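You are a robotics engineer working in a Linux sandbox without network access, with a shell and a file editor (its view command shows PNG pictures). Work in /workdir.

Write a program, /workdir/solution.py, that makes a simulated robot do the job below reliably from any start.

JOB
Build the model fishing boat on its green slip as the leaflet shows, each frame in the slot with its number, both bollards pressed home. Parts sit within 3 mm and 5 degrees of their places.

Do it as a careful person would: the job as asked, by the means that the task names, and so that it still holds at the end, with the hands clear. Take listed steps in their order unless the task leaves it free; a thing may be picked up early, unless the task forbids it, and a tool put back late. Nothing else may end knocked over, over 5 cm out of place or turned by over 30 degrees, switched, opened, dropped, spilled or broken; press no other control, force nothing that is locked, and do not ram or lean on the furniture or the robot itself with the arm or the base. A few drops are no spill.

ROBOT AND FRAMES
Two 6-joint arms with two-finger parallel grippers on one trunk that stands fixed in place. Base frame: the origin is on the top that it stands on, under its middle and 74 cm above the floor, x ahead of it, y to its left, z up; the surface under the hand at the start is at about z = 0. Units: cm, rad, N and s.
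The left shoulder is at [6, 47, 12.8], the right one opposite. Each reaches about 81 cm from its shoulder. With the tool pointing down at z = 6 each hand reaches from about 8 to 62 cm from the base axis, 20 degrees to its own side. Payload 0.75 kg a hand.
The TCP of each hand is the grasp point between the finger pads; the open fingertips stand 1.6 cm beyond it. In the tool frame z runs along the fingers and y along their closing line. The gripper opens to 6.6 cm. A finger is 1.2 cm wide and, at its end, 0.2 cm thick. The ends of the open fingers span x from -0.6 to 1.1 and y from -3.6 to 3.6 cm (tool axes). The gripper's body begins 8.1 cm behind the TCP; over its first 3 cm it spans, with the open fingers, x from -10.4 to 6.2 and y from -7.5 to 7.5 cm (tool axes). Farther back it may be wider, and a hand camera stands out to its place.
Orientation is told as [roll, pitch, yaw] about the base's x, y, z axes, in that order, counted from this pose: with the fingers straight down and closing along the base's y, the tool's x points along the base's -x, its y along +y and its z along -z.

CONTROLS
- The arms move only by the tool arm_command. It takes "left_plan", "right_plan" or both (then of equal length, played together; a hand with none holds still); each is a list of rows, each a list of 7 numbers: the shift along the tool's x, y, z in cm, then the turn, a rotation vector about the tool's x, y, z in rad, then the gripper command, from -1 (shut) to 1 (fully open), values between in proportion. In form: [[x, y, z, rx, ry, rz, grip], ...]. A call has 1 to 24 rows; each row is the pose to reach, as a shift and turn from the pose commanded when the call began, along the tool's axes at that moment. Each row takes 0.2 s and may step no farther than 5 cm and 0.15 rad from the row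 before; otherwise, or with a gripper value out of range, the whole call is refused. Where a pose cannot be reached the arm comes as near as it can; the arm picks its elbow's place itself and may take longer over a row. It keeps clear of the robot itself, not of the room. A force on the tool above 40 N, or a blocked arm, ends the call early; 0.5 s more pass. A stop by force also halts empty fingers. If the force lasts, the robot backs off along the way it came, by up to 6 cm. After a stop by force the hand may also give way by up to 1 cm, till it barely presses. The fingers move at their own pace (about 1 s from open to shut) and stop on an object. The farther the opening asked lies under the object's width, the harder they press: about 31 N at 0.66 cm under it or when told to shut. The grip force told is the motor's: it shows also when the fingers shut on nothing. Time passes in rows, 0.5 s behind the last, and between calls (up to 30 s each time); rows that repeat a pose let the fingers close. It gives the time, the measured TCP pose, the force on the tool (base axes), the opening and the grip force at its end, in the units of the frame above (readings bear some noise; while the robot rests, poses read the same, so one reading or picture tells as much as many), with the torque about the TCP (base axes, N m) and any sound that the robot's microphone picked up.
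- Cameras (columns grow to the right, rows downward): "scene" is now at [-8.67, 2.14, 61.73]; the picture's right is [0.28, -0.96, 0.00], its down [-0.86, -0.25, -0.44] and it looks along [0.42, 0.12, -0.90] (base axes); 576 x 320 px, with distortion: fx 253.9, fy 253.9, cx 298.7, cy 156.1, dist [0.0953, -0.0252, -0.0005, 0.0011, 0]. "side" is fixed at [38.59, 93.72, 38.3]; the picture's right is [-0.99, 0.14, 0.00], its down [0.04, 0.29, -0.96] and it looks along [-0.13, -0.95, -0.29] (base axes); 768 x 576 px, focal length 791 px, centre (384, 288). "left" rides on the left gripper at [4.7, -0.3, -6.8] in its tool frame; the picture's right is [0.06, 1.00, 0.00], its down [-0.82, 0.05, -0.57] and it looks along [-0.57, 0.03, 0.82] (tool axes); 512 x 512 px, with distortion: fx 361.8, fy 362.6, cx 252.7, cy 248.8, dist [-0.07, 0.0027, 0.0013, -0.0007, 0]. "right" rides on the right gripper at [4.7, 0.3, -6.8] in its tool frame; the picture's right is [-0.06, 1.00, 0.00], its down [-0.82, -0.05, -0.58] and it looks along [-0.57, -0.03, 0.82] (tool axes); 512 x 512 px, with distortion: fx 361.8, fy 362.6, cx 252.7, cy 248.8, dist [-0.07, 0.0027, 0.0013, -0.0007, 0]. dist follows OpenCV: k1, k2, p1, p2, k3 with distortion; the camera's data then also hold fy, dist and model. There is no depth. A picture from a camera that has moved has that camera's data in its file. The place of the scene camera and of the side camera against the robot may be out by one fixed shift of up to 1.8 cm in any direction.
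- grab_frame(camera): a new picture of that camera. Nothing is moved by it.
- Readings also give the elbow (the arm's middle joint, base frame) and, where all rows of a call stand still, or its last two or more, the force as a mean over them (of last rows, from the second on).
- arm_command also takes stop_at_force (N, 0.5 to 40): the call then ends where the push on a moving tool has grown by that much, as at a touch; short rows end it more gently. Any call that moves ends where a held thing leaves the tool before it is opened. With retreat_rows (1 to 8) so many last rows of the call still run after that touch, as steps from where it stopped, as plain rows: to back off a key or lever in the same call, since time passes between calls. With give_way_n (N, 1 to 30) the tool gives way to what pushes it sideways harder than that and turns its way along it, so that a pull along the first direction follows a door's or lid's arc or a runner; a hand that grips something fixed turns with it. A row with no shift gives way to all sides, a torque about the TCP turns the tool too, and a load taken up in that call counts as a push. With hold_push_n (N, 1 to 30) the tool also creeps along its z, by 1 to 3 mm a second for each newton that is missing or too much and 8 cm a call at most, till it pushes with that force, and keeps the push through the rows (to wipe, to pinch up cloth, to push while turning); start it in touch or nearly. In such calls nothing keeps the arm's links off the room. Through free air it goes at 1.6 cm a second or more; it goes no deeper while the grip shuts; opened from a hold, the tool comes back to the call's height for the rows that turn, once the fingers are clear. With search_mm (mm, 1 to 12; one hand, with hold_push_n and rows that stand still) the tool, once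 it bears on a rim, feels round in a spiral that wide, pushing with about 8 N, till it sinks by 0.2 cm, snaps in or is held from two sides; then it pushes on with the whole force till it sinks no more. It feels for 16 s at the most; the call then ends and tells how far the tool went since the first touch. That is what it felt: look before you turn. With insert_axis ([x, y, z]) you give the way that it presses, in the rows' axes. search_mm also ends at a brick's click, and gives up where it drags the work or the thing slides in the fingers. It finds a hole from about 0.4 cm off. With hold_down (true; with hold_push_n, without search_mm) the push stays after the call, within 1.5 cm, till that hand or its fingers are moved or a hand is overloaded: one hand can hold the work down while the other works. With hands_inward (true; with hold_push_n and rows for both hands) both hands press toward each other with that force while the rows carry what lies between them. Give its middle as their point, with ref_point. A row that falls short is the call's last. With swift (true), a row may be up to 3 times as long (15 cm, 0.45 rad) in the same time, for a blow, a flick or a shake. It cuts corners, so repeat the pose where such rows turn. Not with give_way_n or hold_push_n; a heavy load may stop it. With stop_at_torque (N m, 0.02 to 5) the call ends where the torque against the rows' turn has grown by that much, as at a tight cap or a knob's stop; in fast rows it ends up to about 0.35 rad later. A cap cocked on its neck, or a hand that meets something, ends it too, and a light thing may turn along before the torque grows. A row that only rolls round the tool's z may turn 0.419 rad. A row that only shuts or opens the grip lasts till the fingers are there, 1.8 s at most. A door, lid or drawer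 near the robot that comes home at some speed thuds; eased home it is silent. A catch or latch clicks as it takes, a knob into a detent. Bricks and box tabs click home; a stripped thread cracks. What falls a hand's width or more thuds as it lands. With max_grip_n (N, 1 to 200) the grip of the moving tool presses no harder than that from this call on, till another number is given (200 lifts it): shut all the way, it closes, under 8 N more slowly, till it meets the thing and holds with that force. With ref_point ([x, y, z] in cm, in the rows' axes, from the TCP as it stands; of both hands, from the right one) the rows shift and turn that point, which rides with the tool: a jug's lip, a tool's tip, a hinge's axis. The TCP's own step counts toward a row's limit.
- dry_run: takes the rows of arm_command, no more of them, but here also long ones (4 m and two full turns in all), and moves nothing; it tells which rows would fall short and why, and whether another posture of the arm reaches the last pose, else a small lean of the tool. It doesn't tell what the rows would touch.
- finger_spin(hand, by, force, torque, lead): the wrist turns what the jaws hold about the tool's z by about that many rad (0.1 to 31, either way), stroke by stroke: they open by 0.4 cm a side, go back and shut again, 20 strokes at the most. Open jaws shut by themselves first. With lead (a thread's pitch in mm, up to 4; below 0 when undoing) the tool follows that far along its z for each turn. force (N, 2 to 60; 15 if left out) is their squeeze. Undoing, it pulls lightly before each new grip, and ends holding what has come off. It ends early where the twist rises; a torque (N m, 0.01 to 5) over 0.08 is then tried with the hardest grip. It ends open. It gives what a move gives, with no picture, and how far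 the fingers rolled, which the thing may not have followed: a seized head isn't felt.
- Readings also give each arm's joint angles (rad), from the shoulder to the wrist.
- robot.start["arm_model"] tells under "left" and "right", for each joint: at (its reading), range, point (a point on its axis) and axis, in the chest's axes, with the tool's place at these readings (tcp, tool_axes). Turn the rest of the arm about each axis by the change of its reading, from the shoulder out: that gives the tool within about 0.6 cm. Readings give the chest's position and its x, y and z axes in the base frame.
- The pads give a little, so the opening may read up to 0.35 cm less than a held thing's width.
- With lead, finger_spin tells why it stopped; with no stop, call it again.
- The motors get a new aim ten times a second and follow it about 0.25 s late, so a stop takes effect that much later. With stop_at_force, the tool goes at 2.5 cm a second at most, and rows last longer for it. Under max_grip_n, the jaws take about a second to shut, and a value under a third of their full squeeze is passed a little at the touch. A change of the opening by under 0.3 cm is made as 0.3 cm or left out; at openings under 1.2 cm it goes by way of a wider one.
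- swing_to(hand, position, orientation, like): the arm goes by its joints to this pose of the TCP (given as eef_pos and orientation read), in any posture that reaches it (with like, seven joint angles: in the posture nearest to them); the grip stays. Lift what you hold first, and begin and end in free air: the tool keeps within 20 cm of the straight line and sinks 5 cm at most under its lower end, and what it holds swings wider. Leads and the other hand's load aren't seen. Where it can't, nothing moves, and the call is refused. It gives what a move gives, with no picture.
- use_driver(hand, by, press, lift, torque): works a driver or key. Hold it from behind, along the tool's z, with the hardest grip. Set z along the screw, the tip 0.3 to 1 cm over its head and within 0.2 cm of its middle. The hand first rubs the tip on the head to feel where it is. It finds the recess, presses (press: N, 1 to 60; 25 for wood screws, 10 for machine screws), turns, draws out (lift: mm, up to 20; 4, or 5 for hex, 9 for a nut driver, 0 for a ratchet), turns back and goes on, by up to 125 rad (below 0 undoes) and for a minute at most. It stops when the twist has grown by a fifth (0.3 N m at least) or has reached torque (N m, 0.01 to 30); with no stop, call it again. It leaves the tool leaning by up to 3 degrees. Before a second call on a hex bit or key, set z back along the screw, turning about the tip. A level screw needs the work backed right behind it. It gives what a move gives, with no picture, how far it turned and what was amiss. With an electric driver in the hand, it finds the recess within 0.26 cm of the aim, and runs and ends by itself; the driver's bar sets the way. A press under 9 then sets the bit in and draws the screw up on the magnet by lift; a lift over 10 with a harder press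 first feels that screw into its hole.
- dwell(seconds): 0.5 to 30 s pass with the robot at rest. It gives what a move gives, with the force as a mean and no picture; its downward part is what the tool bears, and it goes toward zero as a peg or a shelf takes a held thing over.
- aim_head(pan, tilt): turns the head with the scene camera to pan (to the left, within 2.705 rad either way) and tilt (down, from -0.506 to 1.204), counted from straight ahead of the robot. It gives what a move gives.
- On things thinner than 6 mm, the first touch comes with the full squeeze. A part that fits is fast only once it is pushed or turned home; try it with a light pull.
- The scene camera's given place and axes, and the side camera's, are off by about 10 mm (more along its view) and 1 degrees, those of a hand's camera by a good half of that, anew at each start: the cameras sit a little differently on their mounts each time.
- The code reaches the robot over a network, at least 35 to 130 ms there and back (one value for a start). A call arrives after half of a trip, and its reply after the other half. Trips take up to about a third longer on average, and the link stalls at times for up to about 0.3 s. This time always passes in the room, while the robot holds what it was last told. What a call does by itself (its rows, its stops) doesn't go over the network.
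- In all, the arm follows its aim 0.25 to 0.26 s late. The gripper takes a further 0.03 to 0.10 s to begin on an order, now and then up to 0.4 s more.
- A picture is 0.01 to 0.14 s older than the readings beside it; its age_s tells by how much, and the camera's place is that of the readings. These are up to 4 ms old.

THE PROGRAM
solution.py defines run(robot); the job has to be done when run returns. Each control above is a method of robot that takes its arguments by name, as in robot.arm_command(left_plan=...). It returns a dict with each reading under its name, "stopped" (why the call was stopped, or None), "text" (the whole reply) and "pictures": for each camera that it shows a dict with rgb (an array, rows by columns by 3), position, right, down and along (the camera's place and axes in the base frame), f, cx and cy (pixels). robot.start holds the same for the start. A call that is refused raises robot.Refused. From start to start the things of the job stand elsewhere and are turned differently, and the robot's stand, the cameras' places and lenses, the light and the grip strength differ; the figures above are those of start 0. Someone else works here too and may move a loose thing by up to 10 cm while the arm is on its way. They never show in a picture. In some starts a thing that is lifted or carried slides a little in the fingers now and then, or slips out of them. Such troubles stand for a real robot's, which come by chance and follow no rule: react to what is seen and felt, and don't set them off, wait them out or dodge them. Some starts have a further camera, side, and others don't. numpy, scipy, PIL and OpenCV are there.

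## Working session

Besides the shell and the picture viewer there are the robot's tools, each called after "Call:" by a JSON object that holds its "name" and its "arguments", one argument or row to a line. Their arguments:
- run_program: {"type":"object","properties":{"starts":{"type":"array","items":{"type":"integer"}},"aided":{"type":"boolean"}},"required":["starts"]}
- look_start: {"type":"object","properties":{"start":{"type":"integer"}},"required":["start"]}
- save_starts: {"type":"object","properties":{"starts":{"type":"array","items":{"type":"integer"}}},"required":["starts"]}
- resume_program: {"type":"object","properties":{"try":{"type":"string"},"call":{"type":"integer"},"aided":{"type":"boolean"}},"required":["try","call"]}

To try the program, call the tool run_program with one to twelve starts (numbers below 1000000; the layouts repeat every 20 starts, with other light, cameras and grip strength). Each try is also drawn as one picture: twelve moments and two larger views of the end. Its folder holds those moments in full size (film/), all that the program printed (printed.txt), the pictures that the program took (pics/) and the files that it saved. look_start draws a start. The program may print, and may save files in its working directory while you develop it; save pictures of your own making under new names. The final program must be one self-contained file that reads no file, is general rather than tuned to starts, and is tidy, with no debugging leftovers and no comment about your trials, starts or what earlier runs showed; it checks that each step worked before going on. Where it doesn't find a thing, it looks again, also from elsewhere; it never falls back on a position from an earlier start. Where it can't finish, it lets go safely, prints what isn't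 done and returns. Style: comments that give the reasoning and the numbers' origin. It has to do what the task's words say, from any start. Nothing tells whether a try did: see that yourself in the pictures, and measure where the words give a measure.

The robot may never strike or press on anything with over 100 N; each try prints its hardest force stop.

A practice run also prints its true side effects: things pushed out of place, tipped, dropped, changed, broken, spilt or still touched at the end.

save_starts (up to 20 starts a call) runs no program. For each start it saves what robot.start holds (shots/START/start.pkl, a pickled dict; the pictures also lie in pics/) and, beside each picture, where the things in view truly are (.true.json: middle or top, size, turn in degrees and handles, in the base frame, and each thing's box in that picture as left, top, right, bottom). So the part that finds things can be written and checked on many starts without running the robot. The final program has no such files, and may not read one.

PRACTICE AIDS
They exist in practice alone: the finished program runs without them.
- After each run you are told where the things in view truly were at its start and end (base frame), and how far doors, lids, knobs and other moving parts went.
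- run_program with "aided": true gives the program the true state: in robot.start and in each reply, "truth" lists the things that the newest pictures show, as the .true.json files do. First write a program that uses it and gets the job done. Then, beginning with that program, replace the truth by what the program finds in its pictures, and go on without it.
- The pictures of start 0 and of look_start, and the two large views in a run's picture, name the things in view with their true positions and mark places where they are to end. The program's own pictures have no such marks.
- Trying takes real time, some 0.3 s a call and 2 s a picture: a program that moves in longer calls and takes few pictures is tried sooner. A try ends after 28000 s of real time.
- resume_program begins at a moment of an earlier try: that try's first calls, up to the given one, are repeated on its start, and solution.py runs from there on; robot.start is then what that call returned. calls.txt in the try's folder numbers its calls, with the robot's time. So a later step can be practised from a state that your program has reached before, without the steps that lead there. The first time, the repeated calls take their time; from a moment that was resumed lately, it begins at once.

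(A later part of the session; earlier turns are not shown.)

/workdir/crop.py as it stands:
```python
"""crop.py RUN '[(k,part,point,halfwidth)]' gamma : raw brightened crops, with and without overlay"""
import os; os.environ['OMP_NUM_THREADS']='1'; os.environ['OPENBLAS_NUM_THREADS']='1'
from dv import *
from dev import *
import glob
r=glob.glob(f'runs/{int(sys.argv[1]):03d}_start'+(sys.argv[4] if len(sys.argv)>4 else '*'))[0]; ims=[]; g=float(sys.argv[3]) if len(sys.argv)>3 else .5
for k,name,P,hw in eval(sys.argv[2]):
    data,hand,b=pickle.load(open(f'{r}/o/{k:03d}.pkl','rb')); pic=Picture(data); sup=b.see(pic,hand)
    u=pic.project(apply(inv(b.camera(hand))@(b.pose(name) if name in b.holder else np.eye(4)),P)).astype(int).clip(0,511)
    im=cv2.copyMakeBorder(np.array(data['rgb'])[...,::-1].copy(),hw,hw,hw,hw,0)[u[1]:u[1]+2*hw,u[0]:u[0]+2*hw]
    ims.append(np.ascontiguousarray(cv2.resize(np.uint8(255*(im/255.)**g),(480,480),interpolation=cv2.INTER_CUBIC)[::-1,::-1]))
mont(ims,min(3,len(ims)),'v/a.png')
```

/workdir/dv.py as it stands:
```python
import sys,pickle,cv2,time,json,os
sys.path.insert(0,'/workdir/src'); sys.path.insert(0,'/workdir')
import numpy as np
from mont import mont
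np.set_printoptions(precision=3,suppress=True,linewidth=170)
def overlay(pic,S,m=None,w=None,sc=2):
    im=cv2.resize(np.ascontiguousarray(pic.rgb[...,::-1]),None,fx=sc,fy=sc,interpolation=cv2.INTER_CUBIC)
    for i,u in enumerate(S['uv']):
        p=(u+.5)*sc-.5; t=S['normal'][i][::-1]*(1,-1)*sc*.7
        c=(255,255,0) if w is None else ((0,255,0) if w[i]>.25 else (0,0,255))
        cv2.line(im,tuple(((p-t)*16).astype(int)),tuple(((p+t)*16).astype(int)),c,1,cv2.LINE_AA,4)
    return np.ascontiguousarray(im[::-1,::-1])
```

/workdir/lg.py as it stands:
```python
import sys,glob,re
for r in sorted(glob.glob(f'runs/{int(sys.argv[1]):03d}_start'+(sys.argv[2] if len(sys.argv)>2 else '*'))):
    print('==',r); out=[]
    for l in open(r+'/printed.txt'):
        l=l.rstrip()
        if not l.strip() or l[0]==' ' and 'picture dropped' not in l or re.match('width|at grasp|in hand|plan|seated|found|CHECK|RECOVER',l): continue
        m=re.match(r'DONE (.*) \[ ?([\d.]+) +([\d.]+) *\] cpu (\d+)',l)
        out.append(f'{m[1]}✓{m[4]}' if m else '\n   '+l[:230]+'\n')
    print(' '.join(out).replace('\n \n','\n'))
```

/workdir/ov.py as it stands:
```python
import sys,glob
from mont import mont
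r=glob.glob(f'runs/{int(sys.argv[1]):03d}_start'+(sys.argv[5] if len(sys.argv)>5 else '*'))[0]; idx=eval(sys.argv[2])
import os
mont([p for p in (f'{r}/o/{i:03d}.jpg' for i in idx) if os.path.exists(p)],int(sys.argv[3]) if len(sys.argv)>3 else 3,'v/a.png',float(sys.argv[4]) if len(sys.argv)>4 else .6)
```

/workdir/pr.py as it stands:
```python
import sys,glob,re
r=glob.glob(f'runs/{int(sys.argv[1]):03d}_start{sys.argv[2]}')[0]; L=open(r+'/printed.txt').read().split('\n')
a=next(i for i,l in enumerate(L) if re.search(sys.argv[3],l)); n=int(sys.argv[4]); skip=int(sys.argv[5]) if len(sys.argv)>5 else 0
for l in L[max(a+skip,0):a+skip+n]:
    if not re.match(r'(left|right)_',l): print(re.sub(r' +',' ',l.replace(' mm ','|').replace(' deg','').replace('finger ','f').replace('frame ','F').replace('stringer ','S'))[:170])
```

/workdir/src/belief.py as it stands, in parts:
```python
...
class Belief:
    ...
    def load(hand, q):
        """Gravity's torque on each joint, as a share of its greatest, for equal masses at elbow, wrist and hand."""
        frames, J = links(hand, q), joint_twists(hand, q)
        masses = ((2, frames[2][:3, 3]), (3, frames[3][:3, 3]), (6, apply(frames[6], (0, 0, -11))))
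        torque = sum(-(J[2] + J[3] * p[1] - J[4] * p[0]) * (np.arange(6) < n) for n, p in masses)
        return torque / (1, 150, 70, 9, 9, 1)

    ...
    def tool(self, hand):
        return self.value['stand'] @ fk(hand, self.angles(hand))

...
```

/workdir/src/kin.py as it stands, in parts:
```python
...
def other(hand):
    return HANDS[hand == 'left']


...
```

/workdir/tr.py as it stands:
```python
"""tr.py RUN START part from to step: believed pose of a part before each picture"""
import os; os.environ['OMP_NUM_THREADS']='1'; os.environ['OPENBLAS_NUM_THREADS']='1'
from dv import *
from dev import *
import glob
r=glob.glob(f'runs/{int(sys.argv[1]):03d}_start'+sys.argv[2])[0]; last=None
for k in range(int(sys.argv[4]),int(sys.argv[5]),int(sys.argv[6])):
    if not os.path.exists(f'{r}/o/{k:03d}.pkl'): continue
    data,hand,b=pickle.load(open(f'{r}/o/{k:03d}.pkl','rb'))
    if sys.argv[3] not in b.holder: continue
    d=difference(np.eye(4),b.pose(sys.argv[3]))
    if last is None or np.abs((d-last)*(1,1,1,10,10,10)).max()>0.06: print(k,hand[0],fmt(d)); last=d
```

View /workdir/v/a.png

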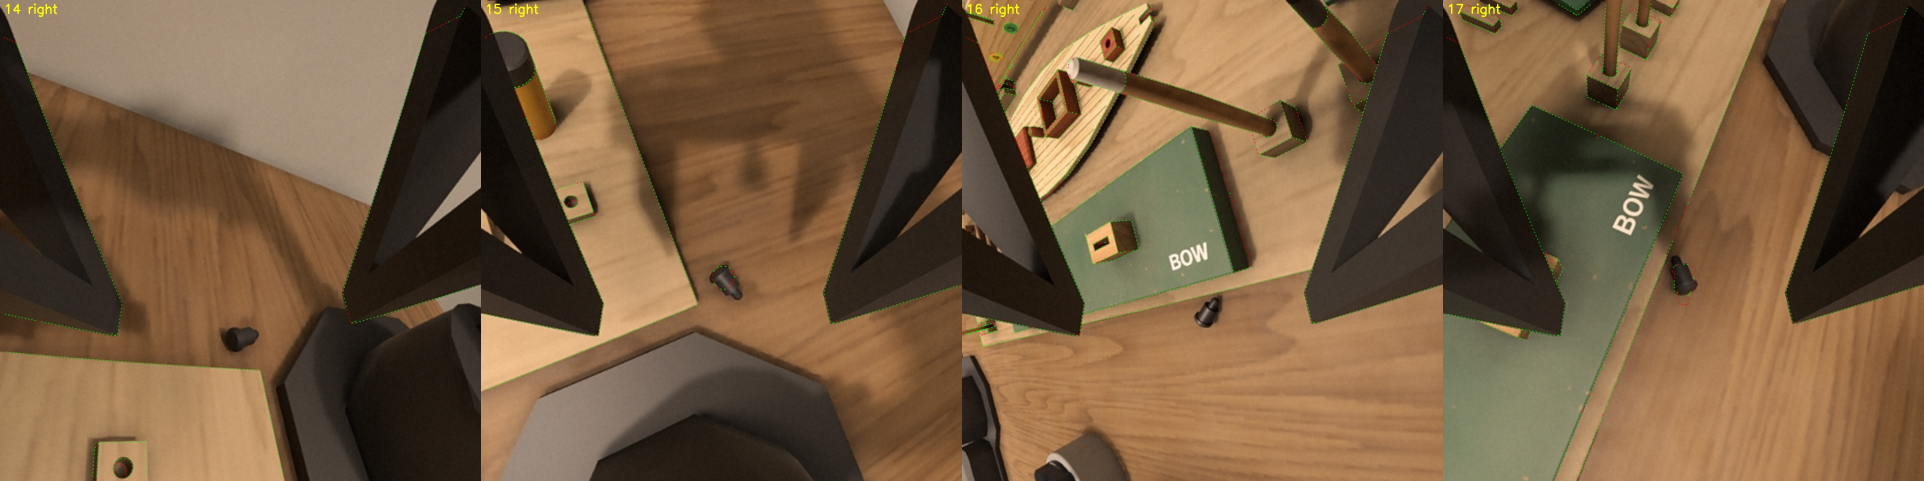

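```bash
cd /workdir && python lg.py 029 102 | head -30;  python lg.py 029 119; python lg.py 029 118; grep -n "plan bollard\|lay bollard\|pass bollard\|found bollard" runs/029_start102/printed.txt | head -12; tail -5 runs/029_start103/calls.txt; grep -B6 "^STOP" runs/029_start103/printed.txt | cut -c1-120
```

```text
== runs/029_start102

   BEGUN 37 [-28.1   5. ]
 keel✓46 
   pass frame 1 4.12
 frame 1✓60 
   pass frame 2 4.11
 frame 2✓72 frame 3✓84 frame 4✓92 frame 5✓106 frame 6✓114 stringer 1✓121 stringer 2✓133 deck✓165 wheelhouse✓176 hatch✓193 funnel✓203 roof✓213 bollard 1✓232 
   bollard 2: neither hand can get at it
   lay bollard 2 [ 18.5 -18.1   3.1] [ 0.  0. -1.] 10.01
   lay bollard 2 [ 11.9 -15.3   3.1] [ 0.  0. -1.] 10.02
   bollard 2: there is no place to lay it down
   lay bollard 2 [  6.6 -27.5   3.1] [ 0.  0. -1.] 10.51
   bollard 2: there is no place to lay it down
   lay bollard 2 [ 16.2 -26.4   3.1] [ 0.  0. -1.] 10.52
   lay bollard 2 [ 14.5 -21.8   3.1] [ 0.  0. -1.] 10.03
   lay bollard 2 [ 18.4 -25.5   3.1] [ 0.  0. -1.] 9.6
   lay bollard 2 [ 18.  -26.1   3.1] [ 0.  0. -1.] 9.81
   bollard 2: no grasp leads to its place
   lay bollard 2 [  9.6 -10.7   3.1] [ 0.  0. -1.] 10.21
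   lay bollard 2 [ 12.9 -10.4   3.1] [ 0.  0. -1.] 11.13
   lay bollard 2 [17.8 -6.5  3.1] [ 0.  0. -1.] 10.53
   lay bollard 2 [  8.4 -16.8   3.1] [ 0.  0. -1.] 9.58
   bollard 2: no grasp leads to its place
   lay bollard 2 [ 16.  -19.    3.1] [ 0.  0. -1.] 10.43
   lay bollard 2 [  9.9 -27.7   3.1] [ 0.  0. -1.] 10.61
   lay bollard 2 [ 19.8 -28.    3.1] [ 0.  0. -1.] 10.61
   lay bollard 2 [ 16.9 -22.3   3.1] [ 0.  0. -1.] 10.04
   bollard 2: no grasp leads to its place
   lay bollard 2 [ 12.5 -16.7   3.1] [ 0.  0. -1.] 9.83
== runs/029_start119

   BEGUN 37 [-28.5  -5.1]
 keel✓46 
   frame 1: it does not go in
 frame 1✓70 frame 2✓84 frame 3✓91 frame 4✓99 frame 5✓105 frame 6✓113 stringer 1✓122 stringer 2✓129 deck✓144 wheelhouse✓163 hatch✓193 funnel✓209 
   lay roof [-12.4  -8.6   0. ] [0. 0. 1.] 1.1
 roof✓227 
   bollard 1: it does not go home
   bollard 1: it does not go home
   bollard 1: it does not go home
 bollard 1✓305 
   lay bollard 2 [-10.   -1.7   0.5] [1.  0.  0.1] 3.0
 bollard 2✓356 tall mast✓387 short mast✓458 
   review set() {'keel': [0.41, 0.66], 'deck': [0.31, 0.76], 'tall mast': [0.03, 0.07], 'short mast': [0.03, 0.3], 'frame 1': [0.52, 10.66], 'frame 6': [0.27, 3.62], 'frame 4': [0.27, 1.19], 'frame 2': [0.36, 7.42], 'frame 5': [0.46,
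   NOT DONE ['keel', 'frame 1', 'frame 2', 'frame 4', 'frame 5', 'frame 6', 'deck']

== runs/029_start118

   BEGUN 36 [-22.8   5.1]
 keel✓43 
   pass frame 1 4.33
 frame 1✓53 
   pass frame 2 4.08
 frame 2✓62 
   frame 3: it does not go in
   pass frame 3 4.17
 frame 3✓100 frame 4✓110 frame 5✓118 frame 6✓126 stringer 1✓146 stringer 2✓160 deck✓182 
   wheelhouse: it does not go in
 wheelhouse✓204 hatch✓222 
   pass funnel 4.39
 funnel✓241 roof✓249 
   bollard 1: it is not where it was
 bollard 1✓270 
   lay bollard 2 [18.3  2.2  1.4] [0.86 0.5  0.1 ] 2.91
 bollard 2✓302 tall mast✓314 short mast✓350 
   review set() {'keel': [0.12, 0.66], 'deck': [0.11, 0.36], 'tall mast': [0.02, 0.1], 'short mast': [0.03, 0.15], 'frame 1': [0.5, 10.28], 'frame 6': [0.22, 0.83], 'frame 4': [0.1, 0.85], 'frame 2': [0.48, 2.5], 'frame 5': [0.14, 1.
   NOT DONE ['frame 1', 'frame 2', 'frame 6', 'stringer 1']

52:found bollard 1 0.52 [ -6.4 -22.    1.1] [-0.01  0.   -1.  ]
58:found bollard 2 0.44 [ -6.1 -25.2   0.8] [ 1.   -0.02 -0.06]
634:plan bollard 1 right 3.04 put 1.8 [-0.4  0.   1.9] [-1.  0. -0.] [ 0. -0. -1.]
694:plan bollard 2 right 6.56 put inf [-0.   0.   2.1] [-0.  0.  1.] [-1.  0. -0.]
701:lay bollard 2 [ 18.5 -18.1   3.1] [ 0.  0. -1.] 10.01
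705:plan bollard 2 right 5.82 put inf [0.  0.  2.1] [-0.  0.  1.] [-0.97  0.26 -0.  ]
712:lay bollard 2 [ 11.9 -15.3   3.1] [ 0.  0. -1.] 10.02
716:plan bollard 2 right 5.39 put inf [-0.  -0.   2.3] [-0. -0.  1.] [0.71 0.71 0.  ]
727:lay bollard 2 [  6.6 -27.5   3.1] [ 0.  0. -1.] 10.51
731:plan bollard 2 right 5.48 put inf [-0.  -0.   2.3] [-0. -0.  1.] [0.71 0.71 0.  ]
742:lay bollard 2 [ 16.2 -26.4   3.1] [ 0.  0. -1.] 10.52
746:plan bollard 2 right 5.18 put inf [-0.  -0.   2.3] [-0. -0.  1.] [-0.87 -0.5  -0.  ]
117 301.7 s arm_command
118 304.2 s arm_command
119 308.2 s arm_command
120 309.0 s swing_to
121 309.8 s swing_to
      bollard 1 edge 0.16/25 merit 0.11 [1.  0.  0.1] [-12.8 -46.7   0.6]
      bollard 1 edge 0.42/26 merit 0.33 [ 0.  0. -1.] [-12.9 -46.6   1.2]
      bollard 1 edge 0.50/24 merit 0.42 [ 1.  -0.   0.1] [-12.4 -46.3   0.8]
  [47 r ] jump 0.6 bollard 1:0.41/27
refuted bollard 1 [-12.2 -46.3   0.6]
  [48 l ] jump 4.0 
STOP [-0.16  0.23  1.23 -0.44  1.68 -1.61] [-0.16  0.35  1.08 -0.35  1.73 -1.78] t: 301.7
```

```bash
cd /workdir && grep "press\|home" runs/029_start119/printed.txt | sed 's/  */ /g; s/ mm /|/g; s/ deg//g' | cut -c1-150 | head -40; cat mock.py g2.py
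```

```text
 press [0.2 0.1 1.2]|[ -0.3 0.4 179.2] pad [-0. 0. 0.1]|[ 0. 0.1 -0. ] [0.2, -0.9, 2.0] tip [ 0.4 0.6 25.1]
 press [0.2 0.1 1.2]|[ -0.4 0.4 179.2] pad [0. 0.1 0. ]|[ 0. 0.2 -0. ] [-0.1, -0.8, 4.6] tip [ 0.1 0.6 23.4]
 press [0.2 0.1 1.1]|[ -0.4 0.4 179.1] pad [0. 0.2 0. ]|[ 0.1 0.2 -0. ] [-3.8, -6.2, 5.2] tip [ 0.2 0.4 23.4]
 press [0.2 0.1 1. ]|[ -0.6 0.4 179.1] pad [0.2 0.2 0.1]|[ 0.1 0.4 -0. ] [-3.0, -4.7, 7.5] tip [ 0.1 0.4 23.3]
 press [0.2 0.1 0.9]|[ -0.7 0.4 179.1] pad [ 0.4 0.3 -0.1]|[0.1 0.5 0. ] [-3.9, -7.5, 10.6] tip [ 0.2 1.1 23.7]
 press [0.3 0.1 0.9]|[ -1. 0.4 179.1] pad [ 1. 0.5 -0. ]|[0.1 0.9 0. ] [-2.3, -4.2, 14.6] tip [ 0.3 2. 23.6]
 press [0.3 0.1 0.8]|[ -1.1 0.3 179.1] pad [ 1.6 0.8 -0. ]|[0.1 1.3 0. ] [-1.4, -3.9, 17.9] tip [-0. 2.4 23. ]
 press [0.3 0.2 0.8]|[ -1.3 0.3 179.1] pad [ 1.7 1. -0.2]|[0.1 1.3 0. ] [-4.1, -7.8, 17.3] tip [ 0. 2.3 22.9]
 press [0.4 0.2 0.7]|[ -1.5 0.2 179.1] pad [ 2. 1. -0.3]|[0.2 1.5 0. ] [-2.7, -5.8, 22.6] tip [-0.1 2.2 22.8]
 press [0.4 0.2 0.7]|[ -1.7 0.3 179.1] pad [ 2.3 1.1 -0.4]|[0.3 1.5 0.1] [-3.5, -8.3, 23.9] tip [-0. 2.1 22.6]
 press [0.4 0.2 0.5]|[ -1.8 0.2 179.1] pad [ 2.4 1.2 -0.4]|[0.3 1.6 0.1] [-2.2, -3.7, 27.4] tip [-0.1 1.8 22.7]
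 press [0.5 0.2 0.4]|[ -2.1 0.2 179.1] pad [ 2.6 1.2 -0.4]|[0.3 1.7 0.1] [-2.5, -6.5, 30.5] tip [-0.1 1.9 22.7]
bollard 1: it does not go home
 press [0.4 0.2 1.1]|[ -2.1 0.2 179. ] pad [-0. 0. -0.]|[ 0. 0. -0.] [-3.3, -4.4, -0.5] tip [-0.3 1.1 25.1]
 press [0.4 0.2 1.3]|[ -1.9 0.2 178.9] pad [-0.3 0.1 -0. ]|[ 0. -0.1 -0.1] [-4.5, -9.4, -0.6] tip [-0.3 1.2 23.8]
 press [0.3 0.2 1.2]|[ -1.7 0.2 178.8] pad [-0.2 0.1 -0.1]|[ 0. -0. -0.1] [-4.1, -6.6, 1.9] tip [-0.2 1.6 23.8]
 press [0.3 0.2 1.1]|[ -1.6 0.2 178.7] pad [-0.1 0.1 -0.1]|[ 0. 0.2 -0.1] [-1.6, -3.1, 6.9] tip [-0.4 1.7 23.7]
 press [0.3 0.1 1. ]|[ -1.6 0.2 178.6] pad [ 0.5 0.1 -0.2]|[ 0.1 0.6 -0.1] [-1.1, -3.4, 10.7] tip [-0.3 2.2 23.7]
 press [0.3 0.2 0.8]|[ -1.8 0.2 178.4] pad [ 1.2 0.3 -0.1]|[ 0.1 1. -0.1] [0.7, -0.6, 15.0] tip [-0.5 2.6 23.2]
 press [0.3 0.1 0.6]|[ -2. 0.3 178.3] pad [ 1.3 0.3 -0.2]|[ 0.1 1.2 -0.2] [-4.1, -5.9, 15.0] tip [-0.5 2.3 23.1]
 press [0.3 0.1 0.5]|[ -2.2 0.3 178.2] pad [ 1.6 0.4 -0.2]|[ 0.2 1.4 -0.2] [-3.2, -5.9, 18.5] tip [-0.6 2.6 23. ]
 press [0.3 0.1 0.3]|[ -2.3 0.4 178.1] pad [ 1.6 0.5 -0.2]|[ 0.2 1.4 -0.2] [0.2, -2.5, 23.1] tip [-0.6 2.6 22.7]
 press [0.3 0.1 0.1]|[ -2.5 0.5 178. ] pad [ 1.6 0.6 -0.1]|[ 0.2 1.4 -0.2] [-4.2, -7.7, 20.7] tip [-0.6 2.5 22.7]
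bollard 1: it does not go home
 press [ 0.5 -0.1 1.4]|[ -2.6 1.4 177.6] pad [0.1 0. 0. ]|[0. 0.1 0. ] [0.9, 2.3, 4.5] tip [ 0. 0.1 24.5]
 press [ 0.5 -0.1 1.4]|[ -2.5 1.5 177.5] pad [ 0.1 -0. -0.1]|[0.1 0. 0. ] [-2.4, -4.0, 3.6] tip [-0.1 0.2 24.4]
 press [ 0.5 -0. 1.3]|[ -2.5 1.5 177.4] pad [0.2 0.1 0. ]|[ 0. 0.2 -0. ] [-2.2, -4.2, 7.6] tip [-0. 0.3 24.4]
 press [ 0.5 -0. 1.2]|[ -2.4 1.6 177.3] pad [0.3 0.2 0. ]|[ 0.1 0.4 -0. ] [-3.4, -6.3, 8.5] tip [ 0.1 0.3 24.3]
 press [ 0.5 -0. 1.1]|[ -2.2 1.7 177.3] pad [1.4 0.5 0.2]|[0.1 1.7 0.1] [-0.4, -3.3, 14.6] tip [-0. 0.9 23.9]
 press [0.6 0. 0.9]|[ -2.1 1.8 177.2] pad [1.4 0.5 0.1]|[0.1 1.7 0.1] [-0.2, -3.3, 17.8] tip [-0.1 0.9 23.9]
 press [0.6 0. 0.7]|[ -2. 2. 177.2] pad [1.5 0.7 0.1]|[0.1 1.8 0.1] [-1.3, -3.0, 19.4] tip [-0.1 0.9 23.7]
 press [ 0.6 -0. 0.6]|[ -1.9 2.2 177.2] pad [1.5 0.7 0.1]|[0.1 1.7 0. ] [-2.2, -3.1, 22.3] tip [-0.2 1.3 23.5]
 press [ 0.6 -0. 0.5]|[ -1.7 2.4 177.2] pad [1.5 0.9 0.2]|[ 0.1 1.7 -0. ] [-4.0, -7.3, 23.3] tip [-0.1 1.2 23.4]
 press [ 0.6 -0. 0.4]|[ -1.8 2.6 177.1] pad [1.7 1. 0.2]|[ 0.1 1.8 -0. ] [-6.0, -11.5, 23.4] tip [-0.2 1.3 23.5]
 press [ 0.6 -0. 0.5]|[ -1.8 2.8 177.1] pad [1.7 1.1 0.1]|[ 0.1 1.8 -0. ] [-4.1, -8.9, 28.0] tip [-0.1 1.3 23.4]
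 press [ 0.6 -0. 0.5]|[ -1.6 2.9 177.1] pad [1.8 1.2 0.1]|[ 0.2 1.8 -0. ] [-3.3, -8.6, 29.7] tip [ 0. 1.2 23.4]
bollard 1: it does not go home
 press [ 0.8 -0.1 1.2]|[ -2.3 1.7 176.6] pad [-0. 0. 0.1]|[-0. -0.1 -0. ] [-1.8, -5.9, -0.1] tip [-0.1 -0.9 26.4]
 press [ 0.8 -0.1 1.1]|[ -2.1 1.9 176.5] pad [0.1 0.1 0.1]|[-0. -0. -0.1] [-0.3, -2.4, 2.7] tip [ 0.1 -0.1 25. ]
 press [ 0.7 -0.2 1. ]|[ -2. 1.9 176.5] pad [0.2 0. 0. ]|[-0. 0.1 -0.1] [1.6, 0.9, 7.0] tip [ 0.1 -0.2 24.8]
"""runs solution.py against a kinematic stand-in, to catch slips in the code and test the planning"""
import os,sys; os.environ['OMP_NUM_THREADS']='1'; os.environ['OPENBLAS_NUM_THREADS']='1'
from dv import *
import dev
from dev import *
class Mock:
    class Refused(Exception): pass
    def __init__(s,k):
        s.start=pickle.load(open(f'/workdir/shots/{k}/start.pkl','rb')); s.T={h:fk(h,joints(s.start,h)) for h in HANDS}; s.w={h:6.6 for h in HANDS}; s.k=k; s.calls=0; s.rows=0
    def reply(s):
        r=dict(s.start); s.calls+=1
        for h in HANDS:
            q=ik(h,s.T[h]); q=q-Arm.SAG*Belief.load(h,q); r[h+'_joint angles']=np.insert(q,2,0); r[h+'_width']=s.w[h]; r[h+'_eef_pos']=fk(h,q)[:3,3]
        return r
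    def swing_to(s,hand,position,orientation,like): s.T[hand]=fk(hand,np.delete(like,2)); return s.reply()
    def arm_command(s,**kw):
        for h in HANDS:
            if h+'_plan' in kw:
                R=np.array(kw[h+'_plan']); assert len(R)<=24; P=np.array([np.eye(4)]+[nudge(r[:6]) for r in R]); D=inv(P[:-1])@P[1:]; s.rows+=len(R)
                assert np.linalg.norm(D[:,:3,3],axis=1).max()<5 and np.linalg.norm(rotvec(D),axis=1).max()<.15
                s.T[h]=s.T[h]@P[-1]; s.w[h]=(R[-1,6]+1)*3.3 if R[-1,6]>-1 else getattr(s,'expect',.4)
        return s.reply()
    def aim_head(s,**kw): return s.reply()
    def dwell(s,**kw): return s.reply()
    def grab_frame(s,camera): return s.start
def look(s,hand):
    b=s.belief; b.cov=b.foresee(s.lens[hand],hand,b.angles(hand)).cov; s.k+=1
    return {n:(1.,100) for n in list(b.holder)+['board']+[f'{h} finger {x}' for h in HANDS for x in '+-']}
Dev.shoot=look
_take=Dev.take
def take(s,hand,name,G,width):
    s.robot._r.expect=width-.1; return _take(s,hand,name,G,width)
Dev.take=take
_put=Dev.put
def put(s,hand,name,turn):
    _put(s,hand,name,turn); s.belief.value[name]=pose(JOINTS[name][1])@turn
Dev.put=put
NM={'white wheelhouse':'wheelhouse','wheelhouse roof':'roof','hatch cover':'hatch','boat funnel':'funnel'}
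BOLL={0:((-2.6,-29.9),(-6.5,-27)),1:((-1,-30),(-9.4,-16.8)),2:((-6.3,-22.1),(-6.5,-25.6)),3:((-4.6,-43.8),(-6.6,-13.5)),4:((-4.3,-21.7),(-1.3,-30)),8:((-8.6,-26),(-8.7,-14.9)),11:((-5.3,-42.5),(-9.5,-21.5)),13:((-7.3,-14.6),(-7.2,-20.7)),18:((1.7,-35),(-2.5,-25.4)),19:((-3,-25.5),(-1.4,-32))}
def seek(s,names,near,spread):
    k=s.robot._r.k; things=json.load(open(f'/workdir/shots/{k}/pics/000_scene.true.json'))['things']; m=[t for t in things if t['name']=='tall mast'][0]['centre']; org=np.array([m[0]-2,m[1]+22.5,0]); rng=np.random.default_rng(k)
    for t in things:
        n=NM.get(t['name'])
        if n in names:
            R=rot(EZ*np.radians(t['yaw']+90))@rot(EX*np.radians(t['tilt'] if t['tilt']>45 else 0)); s.belief.place(n,pose(np.array(t['centre'])-org,R)@pose(-MESHES[n].centre),.05,.01)
    for i in (1,2):
        if f'bollard {i}' in names:
            xy=BOLL[k][i-1] if k in BOLL else rng.uniform((-10,-42),(-7,-14)); s.belief.place(f'bollard {i}',pose((*xy,.9*(xy[0]>-5.5 and xy[1]>-42)),rot(EZ*rng.uniform(0,6.3)))@resting('bollard 1')[0],.05,.01)
Dev.seek=seek
_restore=Dev.restore.__func__
def restore(cls,robot,path):
    s=_restore(cls,robot,path)
    for h in HANDS: robot.T[h]=fk(h,s.arms[h].aim); robot.w[h]=s.belief.width[h]
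    return s
Dev.restore=classmethod(restore)
if __name__=='__main__':
    os.makedirs('/tmp/m',exist_ok=True); import runpy; f=runpy.run_path('/workdir/solution.py')['run']; os.chdir('/tmp/m')
    for k in sys.argv[1:]:
        m=Mock(int(k)); t=time.time(); f(m); print('layout',k,'calls',m.calls,'rows',m.rows,'cpu %.0f'%(time.time()-t))
from g1 import *
import kin,scout,job,find,arm
os.chdir('/tmp/m'); log=[]
def dbg(*a):
    if a[0] in('plan','pass','lay'): log.append(' '.join(map(str,a[:4] if a[0]!='plan' else a[2:6])))
for m in (scout,job,find,arm): m.debug=dbg
first=sys.argv[1]
for k in map(int,sys.argv[2:]) if sys.argv[2:] else range(20):
    s,b,org=world(k,first); t=time.time(); out=[]
    for n in list(JOINTS)[list(JOINTS).index(first):]:
        log.clear()
        try: s.fit(n)
        except Trouble as e:
            log.append('FAIL '+str(e)); b.place(n,s.seat(n),.01,.001)
            for h in HANDS: s.arms[h].swing(REST)
        if len(log)>1 or 'FAIL' in log[0] or float(log[0].split()[1])>2.5: out.append(n+': '+', '.join(log))
    print(k,org.round(),'%.0fs'%(time.time()-t),' | '.join(out),flush=True)
```

```bash
cd /workdir && grep -n "CHECK\|pressed\|home\|seated bollard" runs/029_start119/printed.txt | sed -n '14,40p' | cut -c1-130; grep -n "bollard 1\]" runs/029_start119/printed.txt | awk '{print $2,$3}' | tr '\n' ' ' | cut -c1-900
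```

```text
605:CHECKPOINT hatch call 953
637:CHECKPOINT funnel call 1015
677:CHECKPOINT roof call 1091
705:seated bollard 1 [-0.  -0.2  1.3] mm [ 0.2 -0.6 -0.9] deg [0.017 0.015 0.019 0.015 0.016 0.043]
736:bollard 1: it does not go home
738:CHECKPOINT trouble2 call 1175
768:bollard 1: it does not go home
770:CHECKPOINT trouble3 call 1220
806:bollard 1: it does not go home
808:CHECKPOINT trouble4 call 1272
846:      pressed [ 0.7 -0.5  0.2] mm [ -0.9   1.5 176.6] deg pad [ 1.2  0.2 -0.3] mm [-0.2 -0.8 -0.5] deg
848:CHECKPOINT bollard1 call 1325
893:seated bollard 2 [ 0.3 -0.1  1.3] mm [-1.5 -0.5  1.1] deg [0.028 0.016 0.024 0.015 0.02  0.05 ]
918:      pressed [-0.   0.2  0.1] mm [   0.     1.4 -178.1] deg pad [ 0.8 -1.2 -0.5] mm [ 0.  -0.1 -0. ] deg
920:CHECKPOINT bollard2 call 1433
964:CHECKPOINT tallmast call 1505
1052:CHECKPOINT shortmast call 1666
[302 r [303 r [304 r [305 r [306 l [307 l [308 l [309 r [310 l [311 r [312 l [313 r [314 l [315 l [316 r [317 r [318 l [319 l [320 l [321 l [322 l [323 l [324 l [325 l [326 l [327 l [328 l [329 l [330 l [331 l [332 l [333 l [334 r [335 r [336 l [337 l [338 l [339 l [340 l [341 l [342 l [343 l [344 l [345 l [346 l [347 l [348 l [349 l [350 l [351 r [352 r [353 l [354 l [355 l [356 l [357 l [358 l [359 l [360 l [361 l [362 l [363 l [364 l [365 l [366 l [367 l [368 l [369 l [370 l [371 r [372 r [373 l [374 l [375 l [376 l [377 l [378 l [379 l [380 l [381 l [382 l [383 l [384 l [385 l [386 l [387 l [388 l [389 l [390 l [391 l 
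```

```bash
cd /workdir && sed -n '806,848p' runs/029_start119/printed.txt | grep "press" | sed 's/  */ /g; s/ mm /|/g; s/ deg//g' | cut -c1-150;  sed -n '893,919p' runs/029_start119/printed.txt | grep "press" | sed 's/  */ /g; s/ mm /|/g; s/ deg//g' | cut -c1-150; python crop.py 29 '[(k,"bollard 1",(0,0,1),40) for k in (318,333,336,350,370,391)]' 0.6 119
```

```text
 press [ 0.8 -0.1 1.2]|[ -2.3 1.7 176.6] pad [-0. 0. 0.1]|[-0. -0.1 -0. ] [-1.8, -5.9, -0.1] tip [-0.1 -0.9 26.4]
 press [ 0.8 -0.1 1.1]|[ -2.1 1.9 176.5] pad [0.1 0.1 0.1]|[-0. -0. -0.1] [-0.3, -2.4, 2.7] tip [ 0.1 -0.1 25. ]
 press [ 0.7 -0.2 1. ]|[ -2. 1.9 176.5] pad [0.2 0. 0. ]|[-0. 0.1 -0.1] [1.6, 0.9, 7.0] tip [ 0.1 -0.2 24.8]
 press [ 0.7 -0.2 1. ]|[ -1.9 2. 176.6] pad [ 0.4 -0. -0. ]|[ 0. 0.2 -0.1] [-1.7, -4.9, 9.3] tip [ 0.3 -0.4 24.8]
 press [ 0.7 -0.2 0.9]|[ -1.8 1.9 176.6] pad [ 0.8 0. -0.1]|[ 0. 0.4 -0.1] [-4.3, -8.1, 9.2] tip [ 0.3 -0.5 24.7]
 press [ 0.7 -0.2 1. ]|[ -1.8 2. 176.6] pad [ 1.3 -0. -0.1]|[ 0. 0.7 -0.1] [-1.6, -4.2, 15.1] tip [ 0.1 -0.2 24.7]
 press [ 0.7 -0.2 0.9]|[ -1.8 1.9 176.7] pad [ 1.7 -0. -0.1]|[ 0. 1. -0.2] [-2.5, -8.2, 16.9] tip [-0. -0.3 24.8]
 press [ 0.7 -0.2 1. ]|[ -1.8 1.9 176.7] pad [ 2.1 -0. -0.2]|[ 0.1 1.2 -0.2] [-3.4, -7.0, 17.6] tip [ 0.2 -0.4 24.7]
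 press [ 0.7 -0.2 0.9]|[ -1.6 2. 176.6] pad [ 2.4 -0. -0.3]|[ 0.1 1.5 -0.2] [-1.8, -6.1, 22.3] tip [ 0.2 0.1 24.8]
 press [ 0.7 -0.2 0.6]|[ -1.6 2. 176.7] pad [ 2.7 -0.1 -0.6]|[ 0.1 1.8 -0.3] [-4.6, -8.9, 20.2] tip [ 0.1 -0.5 23.9]
 press [ 0.7 -0.3 0.5]|[ -1.7 1.9 176.7] pad [ 2.6 0. -0.6]|[ 0.1 1.7 -0.3] [-4.4, -11.5, 23.0] tip [ 0.1 -0.5 23.8]
 press [ 0.6 -0.3 0.5]|[ -1.7 1.8 176.7] pad [ 2.8 0.1 -0.6]|[ 0.1 1.9 -0.3] [-7.1, -15.2, 24.4] tip [ 0.3 -0.6 23.9]
 press [ 0.6 -0.3 0.4]|[ -1.7 1.7 176.6] pad [ 3. 0.1 -0.6]|[ 0.1 2. -0.3] [-6.8, -13.7, 28.1] tip [ 0.3 -0.7 23.8]
 pressed [ 0.7 -0.5 0.2]|[ -0.9 1.5 176.6] pad [ 1.2 0.2 -0.3]|[-0.2 -0.8 -0.5]
 press [-0. 0.1 1.3]|[ -0.1 1.7 -178.7] pad [ 0. -0.1 0.1]|[ 0. 0. -0.] [0.8, -0.6, 2.2] tip [ 0. 0.3 24.7]
 press [0. 0.1 1.2]|[ -0.1 1.7 -178.6] pad [ 0.1 -0. -0.1]|[-0. 0.2 0. ] [-4.6, 5.0, 5.0] tip [-0. 0.3 24.3]
 press [0. 0.1 1.1]|[ -0.1 1.7 -178.6] pad [ 1. 0.1 -0.3]|[-0.2 0.8 -0.1] [-0.7, 2.2, 9.7] tip [-0.4 -0.2 24.3]
 press [0. 0.1 0.8]|[ -0.1 1.7 -178.5] pad [ 1.1 0.2 -0.6]|[-0.5 1. -0. ] [-3.3, 5.8, 12.5] tip [-0.2 0.2 23.4]
 press [0. 0.1 0.6]|[ -0. 1.7 -178.5] pad [ 1.6 0.1 -0.7]|[-0.6 1.3 -0.1] [-1.0, 4.9, 16.2] tip [-0.3 0.3 23.3]
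 press [0. 0.1 0.5]|[ 0.1 1.6 -178.4] pad [ 1.9 -0. -0.8]|[-0.6 1.6 -0.1] [-5.6, 9.2, 19.8] tip [-0.3 0.2 23.3]
 press [0. 0.2 0.5]|[ 0. 1.6 -178.4] pad [ 2.2 -0.3 -0.9]|[-0.7 1.9 -0.1] [-5.5, 8.0, 25.5] tip [-0.4 0.2 23.2]
 press [0. 0.2 0.3]|[ 0.1 1.6 -178.3] pad [ 2.4 -0.5 -0.9]|[-0.7 2.2 -0.1] [-8.5, 12.6, 26.0] tip [-0.3 0.3 23.2]
 press [-0. 0.2 0.2]|[ 0.1 1.5 -178.3] pad [ 2.6 -0.7 -0.9]|[-0.7 2.4 -0.1] [-6.4, 10.8, 31.4] tip [-0.3 0.2 23.1]
 pressed [-0. 0.2 0.1]|[ 0. 1.4 -178.1] pad [ 0.8 -1.2 -0.5]|[ 0. -0.1 -0. ]
```

View /workdir/v/a.png

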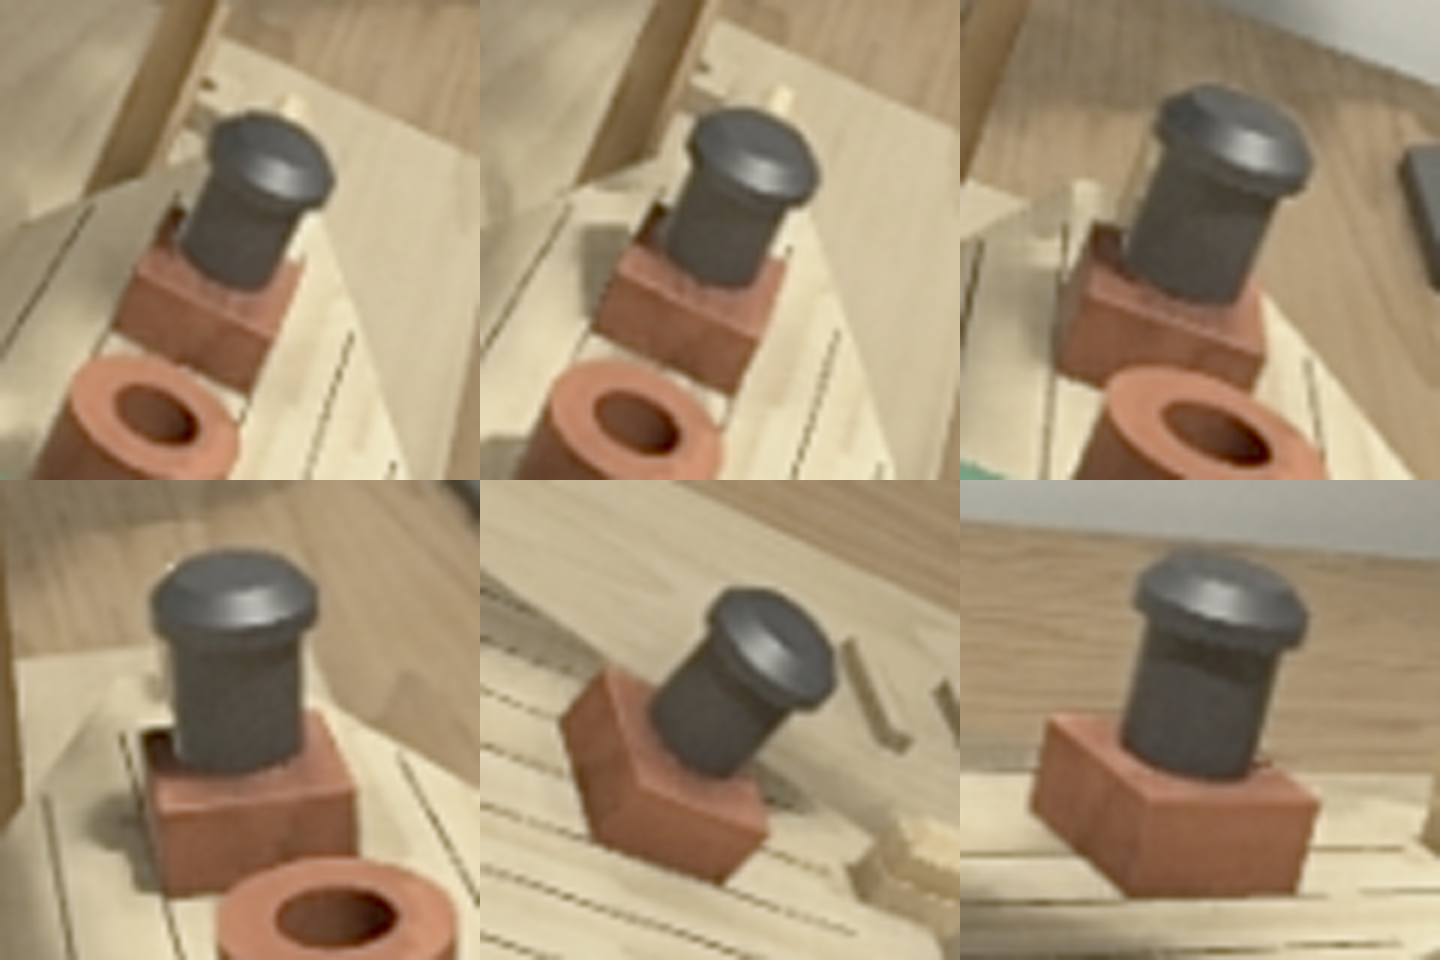

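```bash
cd /workdir && python crop.py 29 '[(k,"bollard 1",(0,0,2),70) for k in (332,349,369,387,390,428)]' 0.5 119; cat > tq.py <<'EOF'
import os; os.environ['OMP_NUM_THREADS']='1'
from dv import *
from dev import *
r='runs/029_start119'
for k in (322,332,340,349,360,369,379,387,390):
    data,hand,b=pickle.load(open(f'{r}/o/{k:03d}.pkl','rb')); h=other(hand)
    print(k,h,b.q[h].round(3),b.tool(h)[:3,2].round(3),b.tool(h)[:3,0].round(2),b.width[h])
EOF
python tq.py
```

```text
322 right [ 1.042  0.36   1.341 -0.019  1.523 -2.3  ] [-0.008 -0.008 -1.   ] [ 0.97  0.26 -0.01] 0.0
332 right [ 1.04   0.376  1.319 -0.021  1.536 -2.299] [-0.004 -0.018 -1.   ] [ 0.97  0.26 -0.01] 0.0
340 right [ 1.04   0.356  1.342 -0.012  1.513 -2.3  ] [-0.007  0.007 -1.   ] [ 0.97  0.26 -0.  ] 0.0
349 right [ 1.04   0.376  1.318 -0.014  1.529 -2.3  ] [-0.01  -0.007 -1.   ] [ 0.97  0.26 -0.01] 0.0
360 right [ 1.038  0.361  1.338 -0.012  1.517 -2.304] [-0.009  0.002 -1.   ] [ 0.97  0.26 -0.01] 0.0
369 right [ 1.036  0.377  1.316 -0.014  1.531 -2.304] [-0.011 -0.004 -1.   ] [ 0.97  0.26 -0.01] 0.0
379 right [ 1.033  0.364  1.333 -0.014  1.522 -2.306] [-0.008  0.003 -1.   ] [ 0.97  0.26 -0.01] 0.0
387 right [ 1.03   0.378  1.317 -0.019  1.536 -2.306] [-0.009 -0.011 -1.   ] [ 0.97  0.25 -0.01] 0.0
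390 right [ 1.028  0.381  1.311 -0.017  1.541 -2.306] [-0.012 -0.012 -1.   ] [ 0.97  0.25 -0.01] 0.0
```

View /workdir/v/a.png

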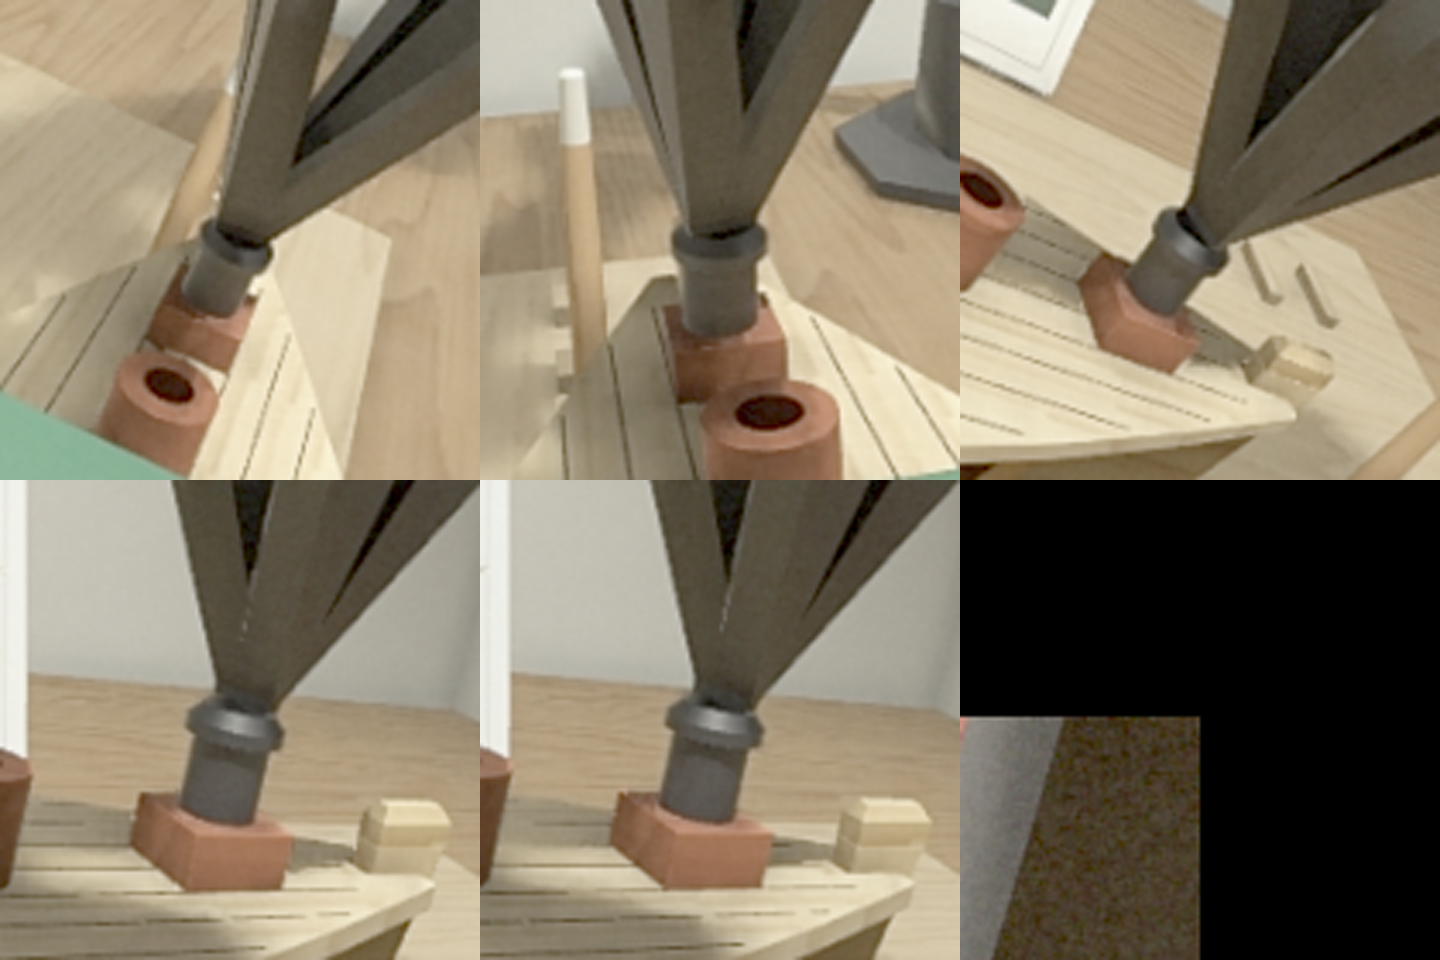

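```bash
cd /workdir && python pr.py 029 102 "plan bollard 1" 14 -1 | cut -c1-120; python pr.py 029 102 "neither hand" 16 | cut -c1-120
```

```text
CHECKPOINT roof call 976
plan bollard 1 right 3.04 put 1.8 [-0.4 0. 1.9] [-1. 0. -0.] [ 0. -0. -1.]
 [290 r bollard 1] jump 1.4 
 [291 r bollard 1] jump 1.2 
at grasp [ 1.1 -0.4 0. ]|[ 0.1 -0.1 -0. ]
width 1.26 21.9
 [292 r bollard 1] jump 0.9 bollard 1:0.93/46
in hand [ 2. -0.1 0.6]|[-0.7 -1.4 0.4]
 [293 r bollard 1] jump 0.0 bollard 1:0.98/47
 [294 l bollard 1] jump 0.9 keel:0.44/16 bollard 1:1.00/17
 sway 0.95
 [295 l bollard 1] jump 1.1 bollard 1:1.00/17
 sway 0.80
 [296 l bollard 1] jump 0.6 bollard 1:0.89/9
bollard 2: neither hand can get at it
RECOVER bollard 2
CHECKPOINT trouble1 call 1048
 [320 r bollard 2] jump 0.9 deck:0.22/27
plan bollard 2 right 6.56 put inf [-0. 0. 2.1] [-0. 0. 1.] [-1. 0. -0.]
 [321 r bollard 2] jump 1.1 
 [322 r bollard 2] jump 0.5 
at grasp [-0.4 0.7 0.1]|[-0.1 0. -0. ]
width 1.26 23.4
 [323 r bollard 2] jump 1.0 bollard 2:0.92/39
in hand [ 0.2 -0.1 0.5]|[-0.5 -0.2 -0.1]
lay bollard 2 [ 18.5 -18.1 3.1] [ 0. 0. -1.] 10.01
 [324 r bollard 2] jump 1.1 bollard 2:0.95/37
 [325 r bollard 2] jump 0.3 bollard 2:0.81/37
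 [326 r bollard 2] jump 1.2 
plan bollard 2 right 5.82 put inf [0. 0. 2.1] [-0. 0. 1.] [-0.97 0.26 -0. ]
```

```bash
cd /workdir && python ov.py 29 "[320,321,322,326,327,331]" 3 0.5 102; python tr.py 29 102 "bollard 2" 15 335 1 | head -30
```

```text
17 r [ -52.2 -245.7    7. ] mm [ 20.4 -86.7  23. ] deg
18 r [ -50.8 -248.4    9. ] mm [ 16.1 -92.6  16.9] deg
20 r [ -50.8 -248.2    9.8] mm [ 15.8 -92.5  16.6] deg
21 r [ -50.9 -248.1    9.7] mm [ 16.  -92.2  16.8] deg
24 l [ -64.3 -219.8   21.8] mm [  -0.8 -180.    -0.8] deg
48 l [ -64.3 -219.8   21.8] mm [  0.8 180.    0.7] deg
55 l [ -64.3 -219.7   21.8] mm [  1.1 179.9   0.4] deg
57 l [ -64.2 -219.7   21.9] mm [  -1.6 -179.9   -0.2] deg
58 l [ -64.2 -219.7   21.9] mm [  1.5 180.    0.1] deg
59 l [ -64.2 -219.7   21.9] mm [  1.9 180.    0. ] deg
60 r [ -64.2 -219.7   21.9] mm [  1.4 180.   -0. ] deg
64 l [ -64.2 -219.7   21.9] mm [  1.8 179.9  -0.4] deg
242 r [ -64.2 -219.7   22. ] mm [  1.7 179.8  -0.8] deg
254 r [ -64.2 -219.7   22. ] mm [  2.  179.8  -0.6] deg
256 l [ -64.2 -219.7   22. ] mm [  1.7 179.8  -0.5] deg
291 r [ -64.8 -219.8   22.6] mm [  1.8 179.   -2. ] deg
292 r [ -64.6 -219.8   23.1] mm [  2.4 179.2  -2.3] deg
295 l [ -64.7 -219.7   22.9] mm [  2.3 179.1  -2.8] deg
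297 r [ -64.7 -219.6   22.5] mm [  2.4 179.1  -3.2] deg
321 r [ -64.6 -219.9   23. ] mm [  2.2 179.8  -3.6] deg
322 r [ -64.5 -220.    22.5] mm [  2.5 179.9  -2.4] deg
323 r [ -65.1 -220.5   56.6] mm [  -2.4 -179.9    0.7] deg
324 r [ 185.9 -179.4   68.2] mm [-177.5   26.1   -0.1] deg
325 r [ 186.8 -179.3   45.1] mm [-177.6   26.3    0. ] deg
326 r [ 184.5 -181.5   31.8] mm [-177.9   27.     0.2] deg
327 r [ 184.  -181.8   32.7] mm [177.2 -26.8  -1.9] deg
328 r [ 183.8 -181.9   32.5] mm [177.8 -27.   -0.8] deg
329 r [ 181.  -183.9   63.4] mm [177.4 -26.5  -0.7] deg
330 r [ 120.7 -153.    65.8] mm [171.9 -52.9   0.1] deg
331 r [ 120.8 -151.8   45.1] mm [-171.4   53.2   -0.8] deg
```

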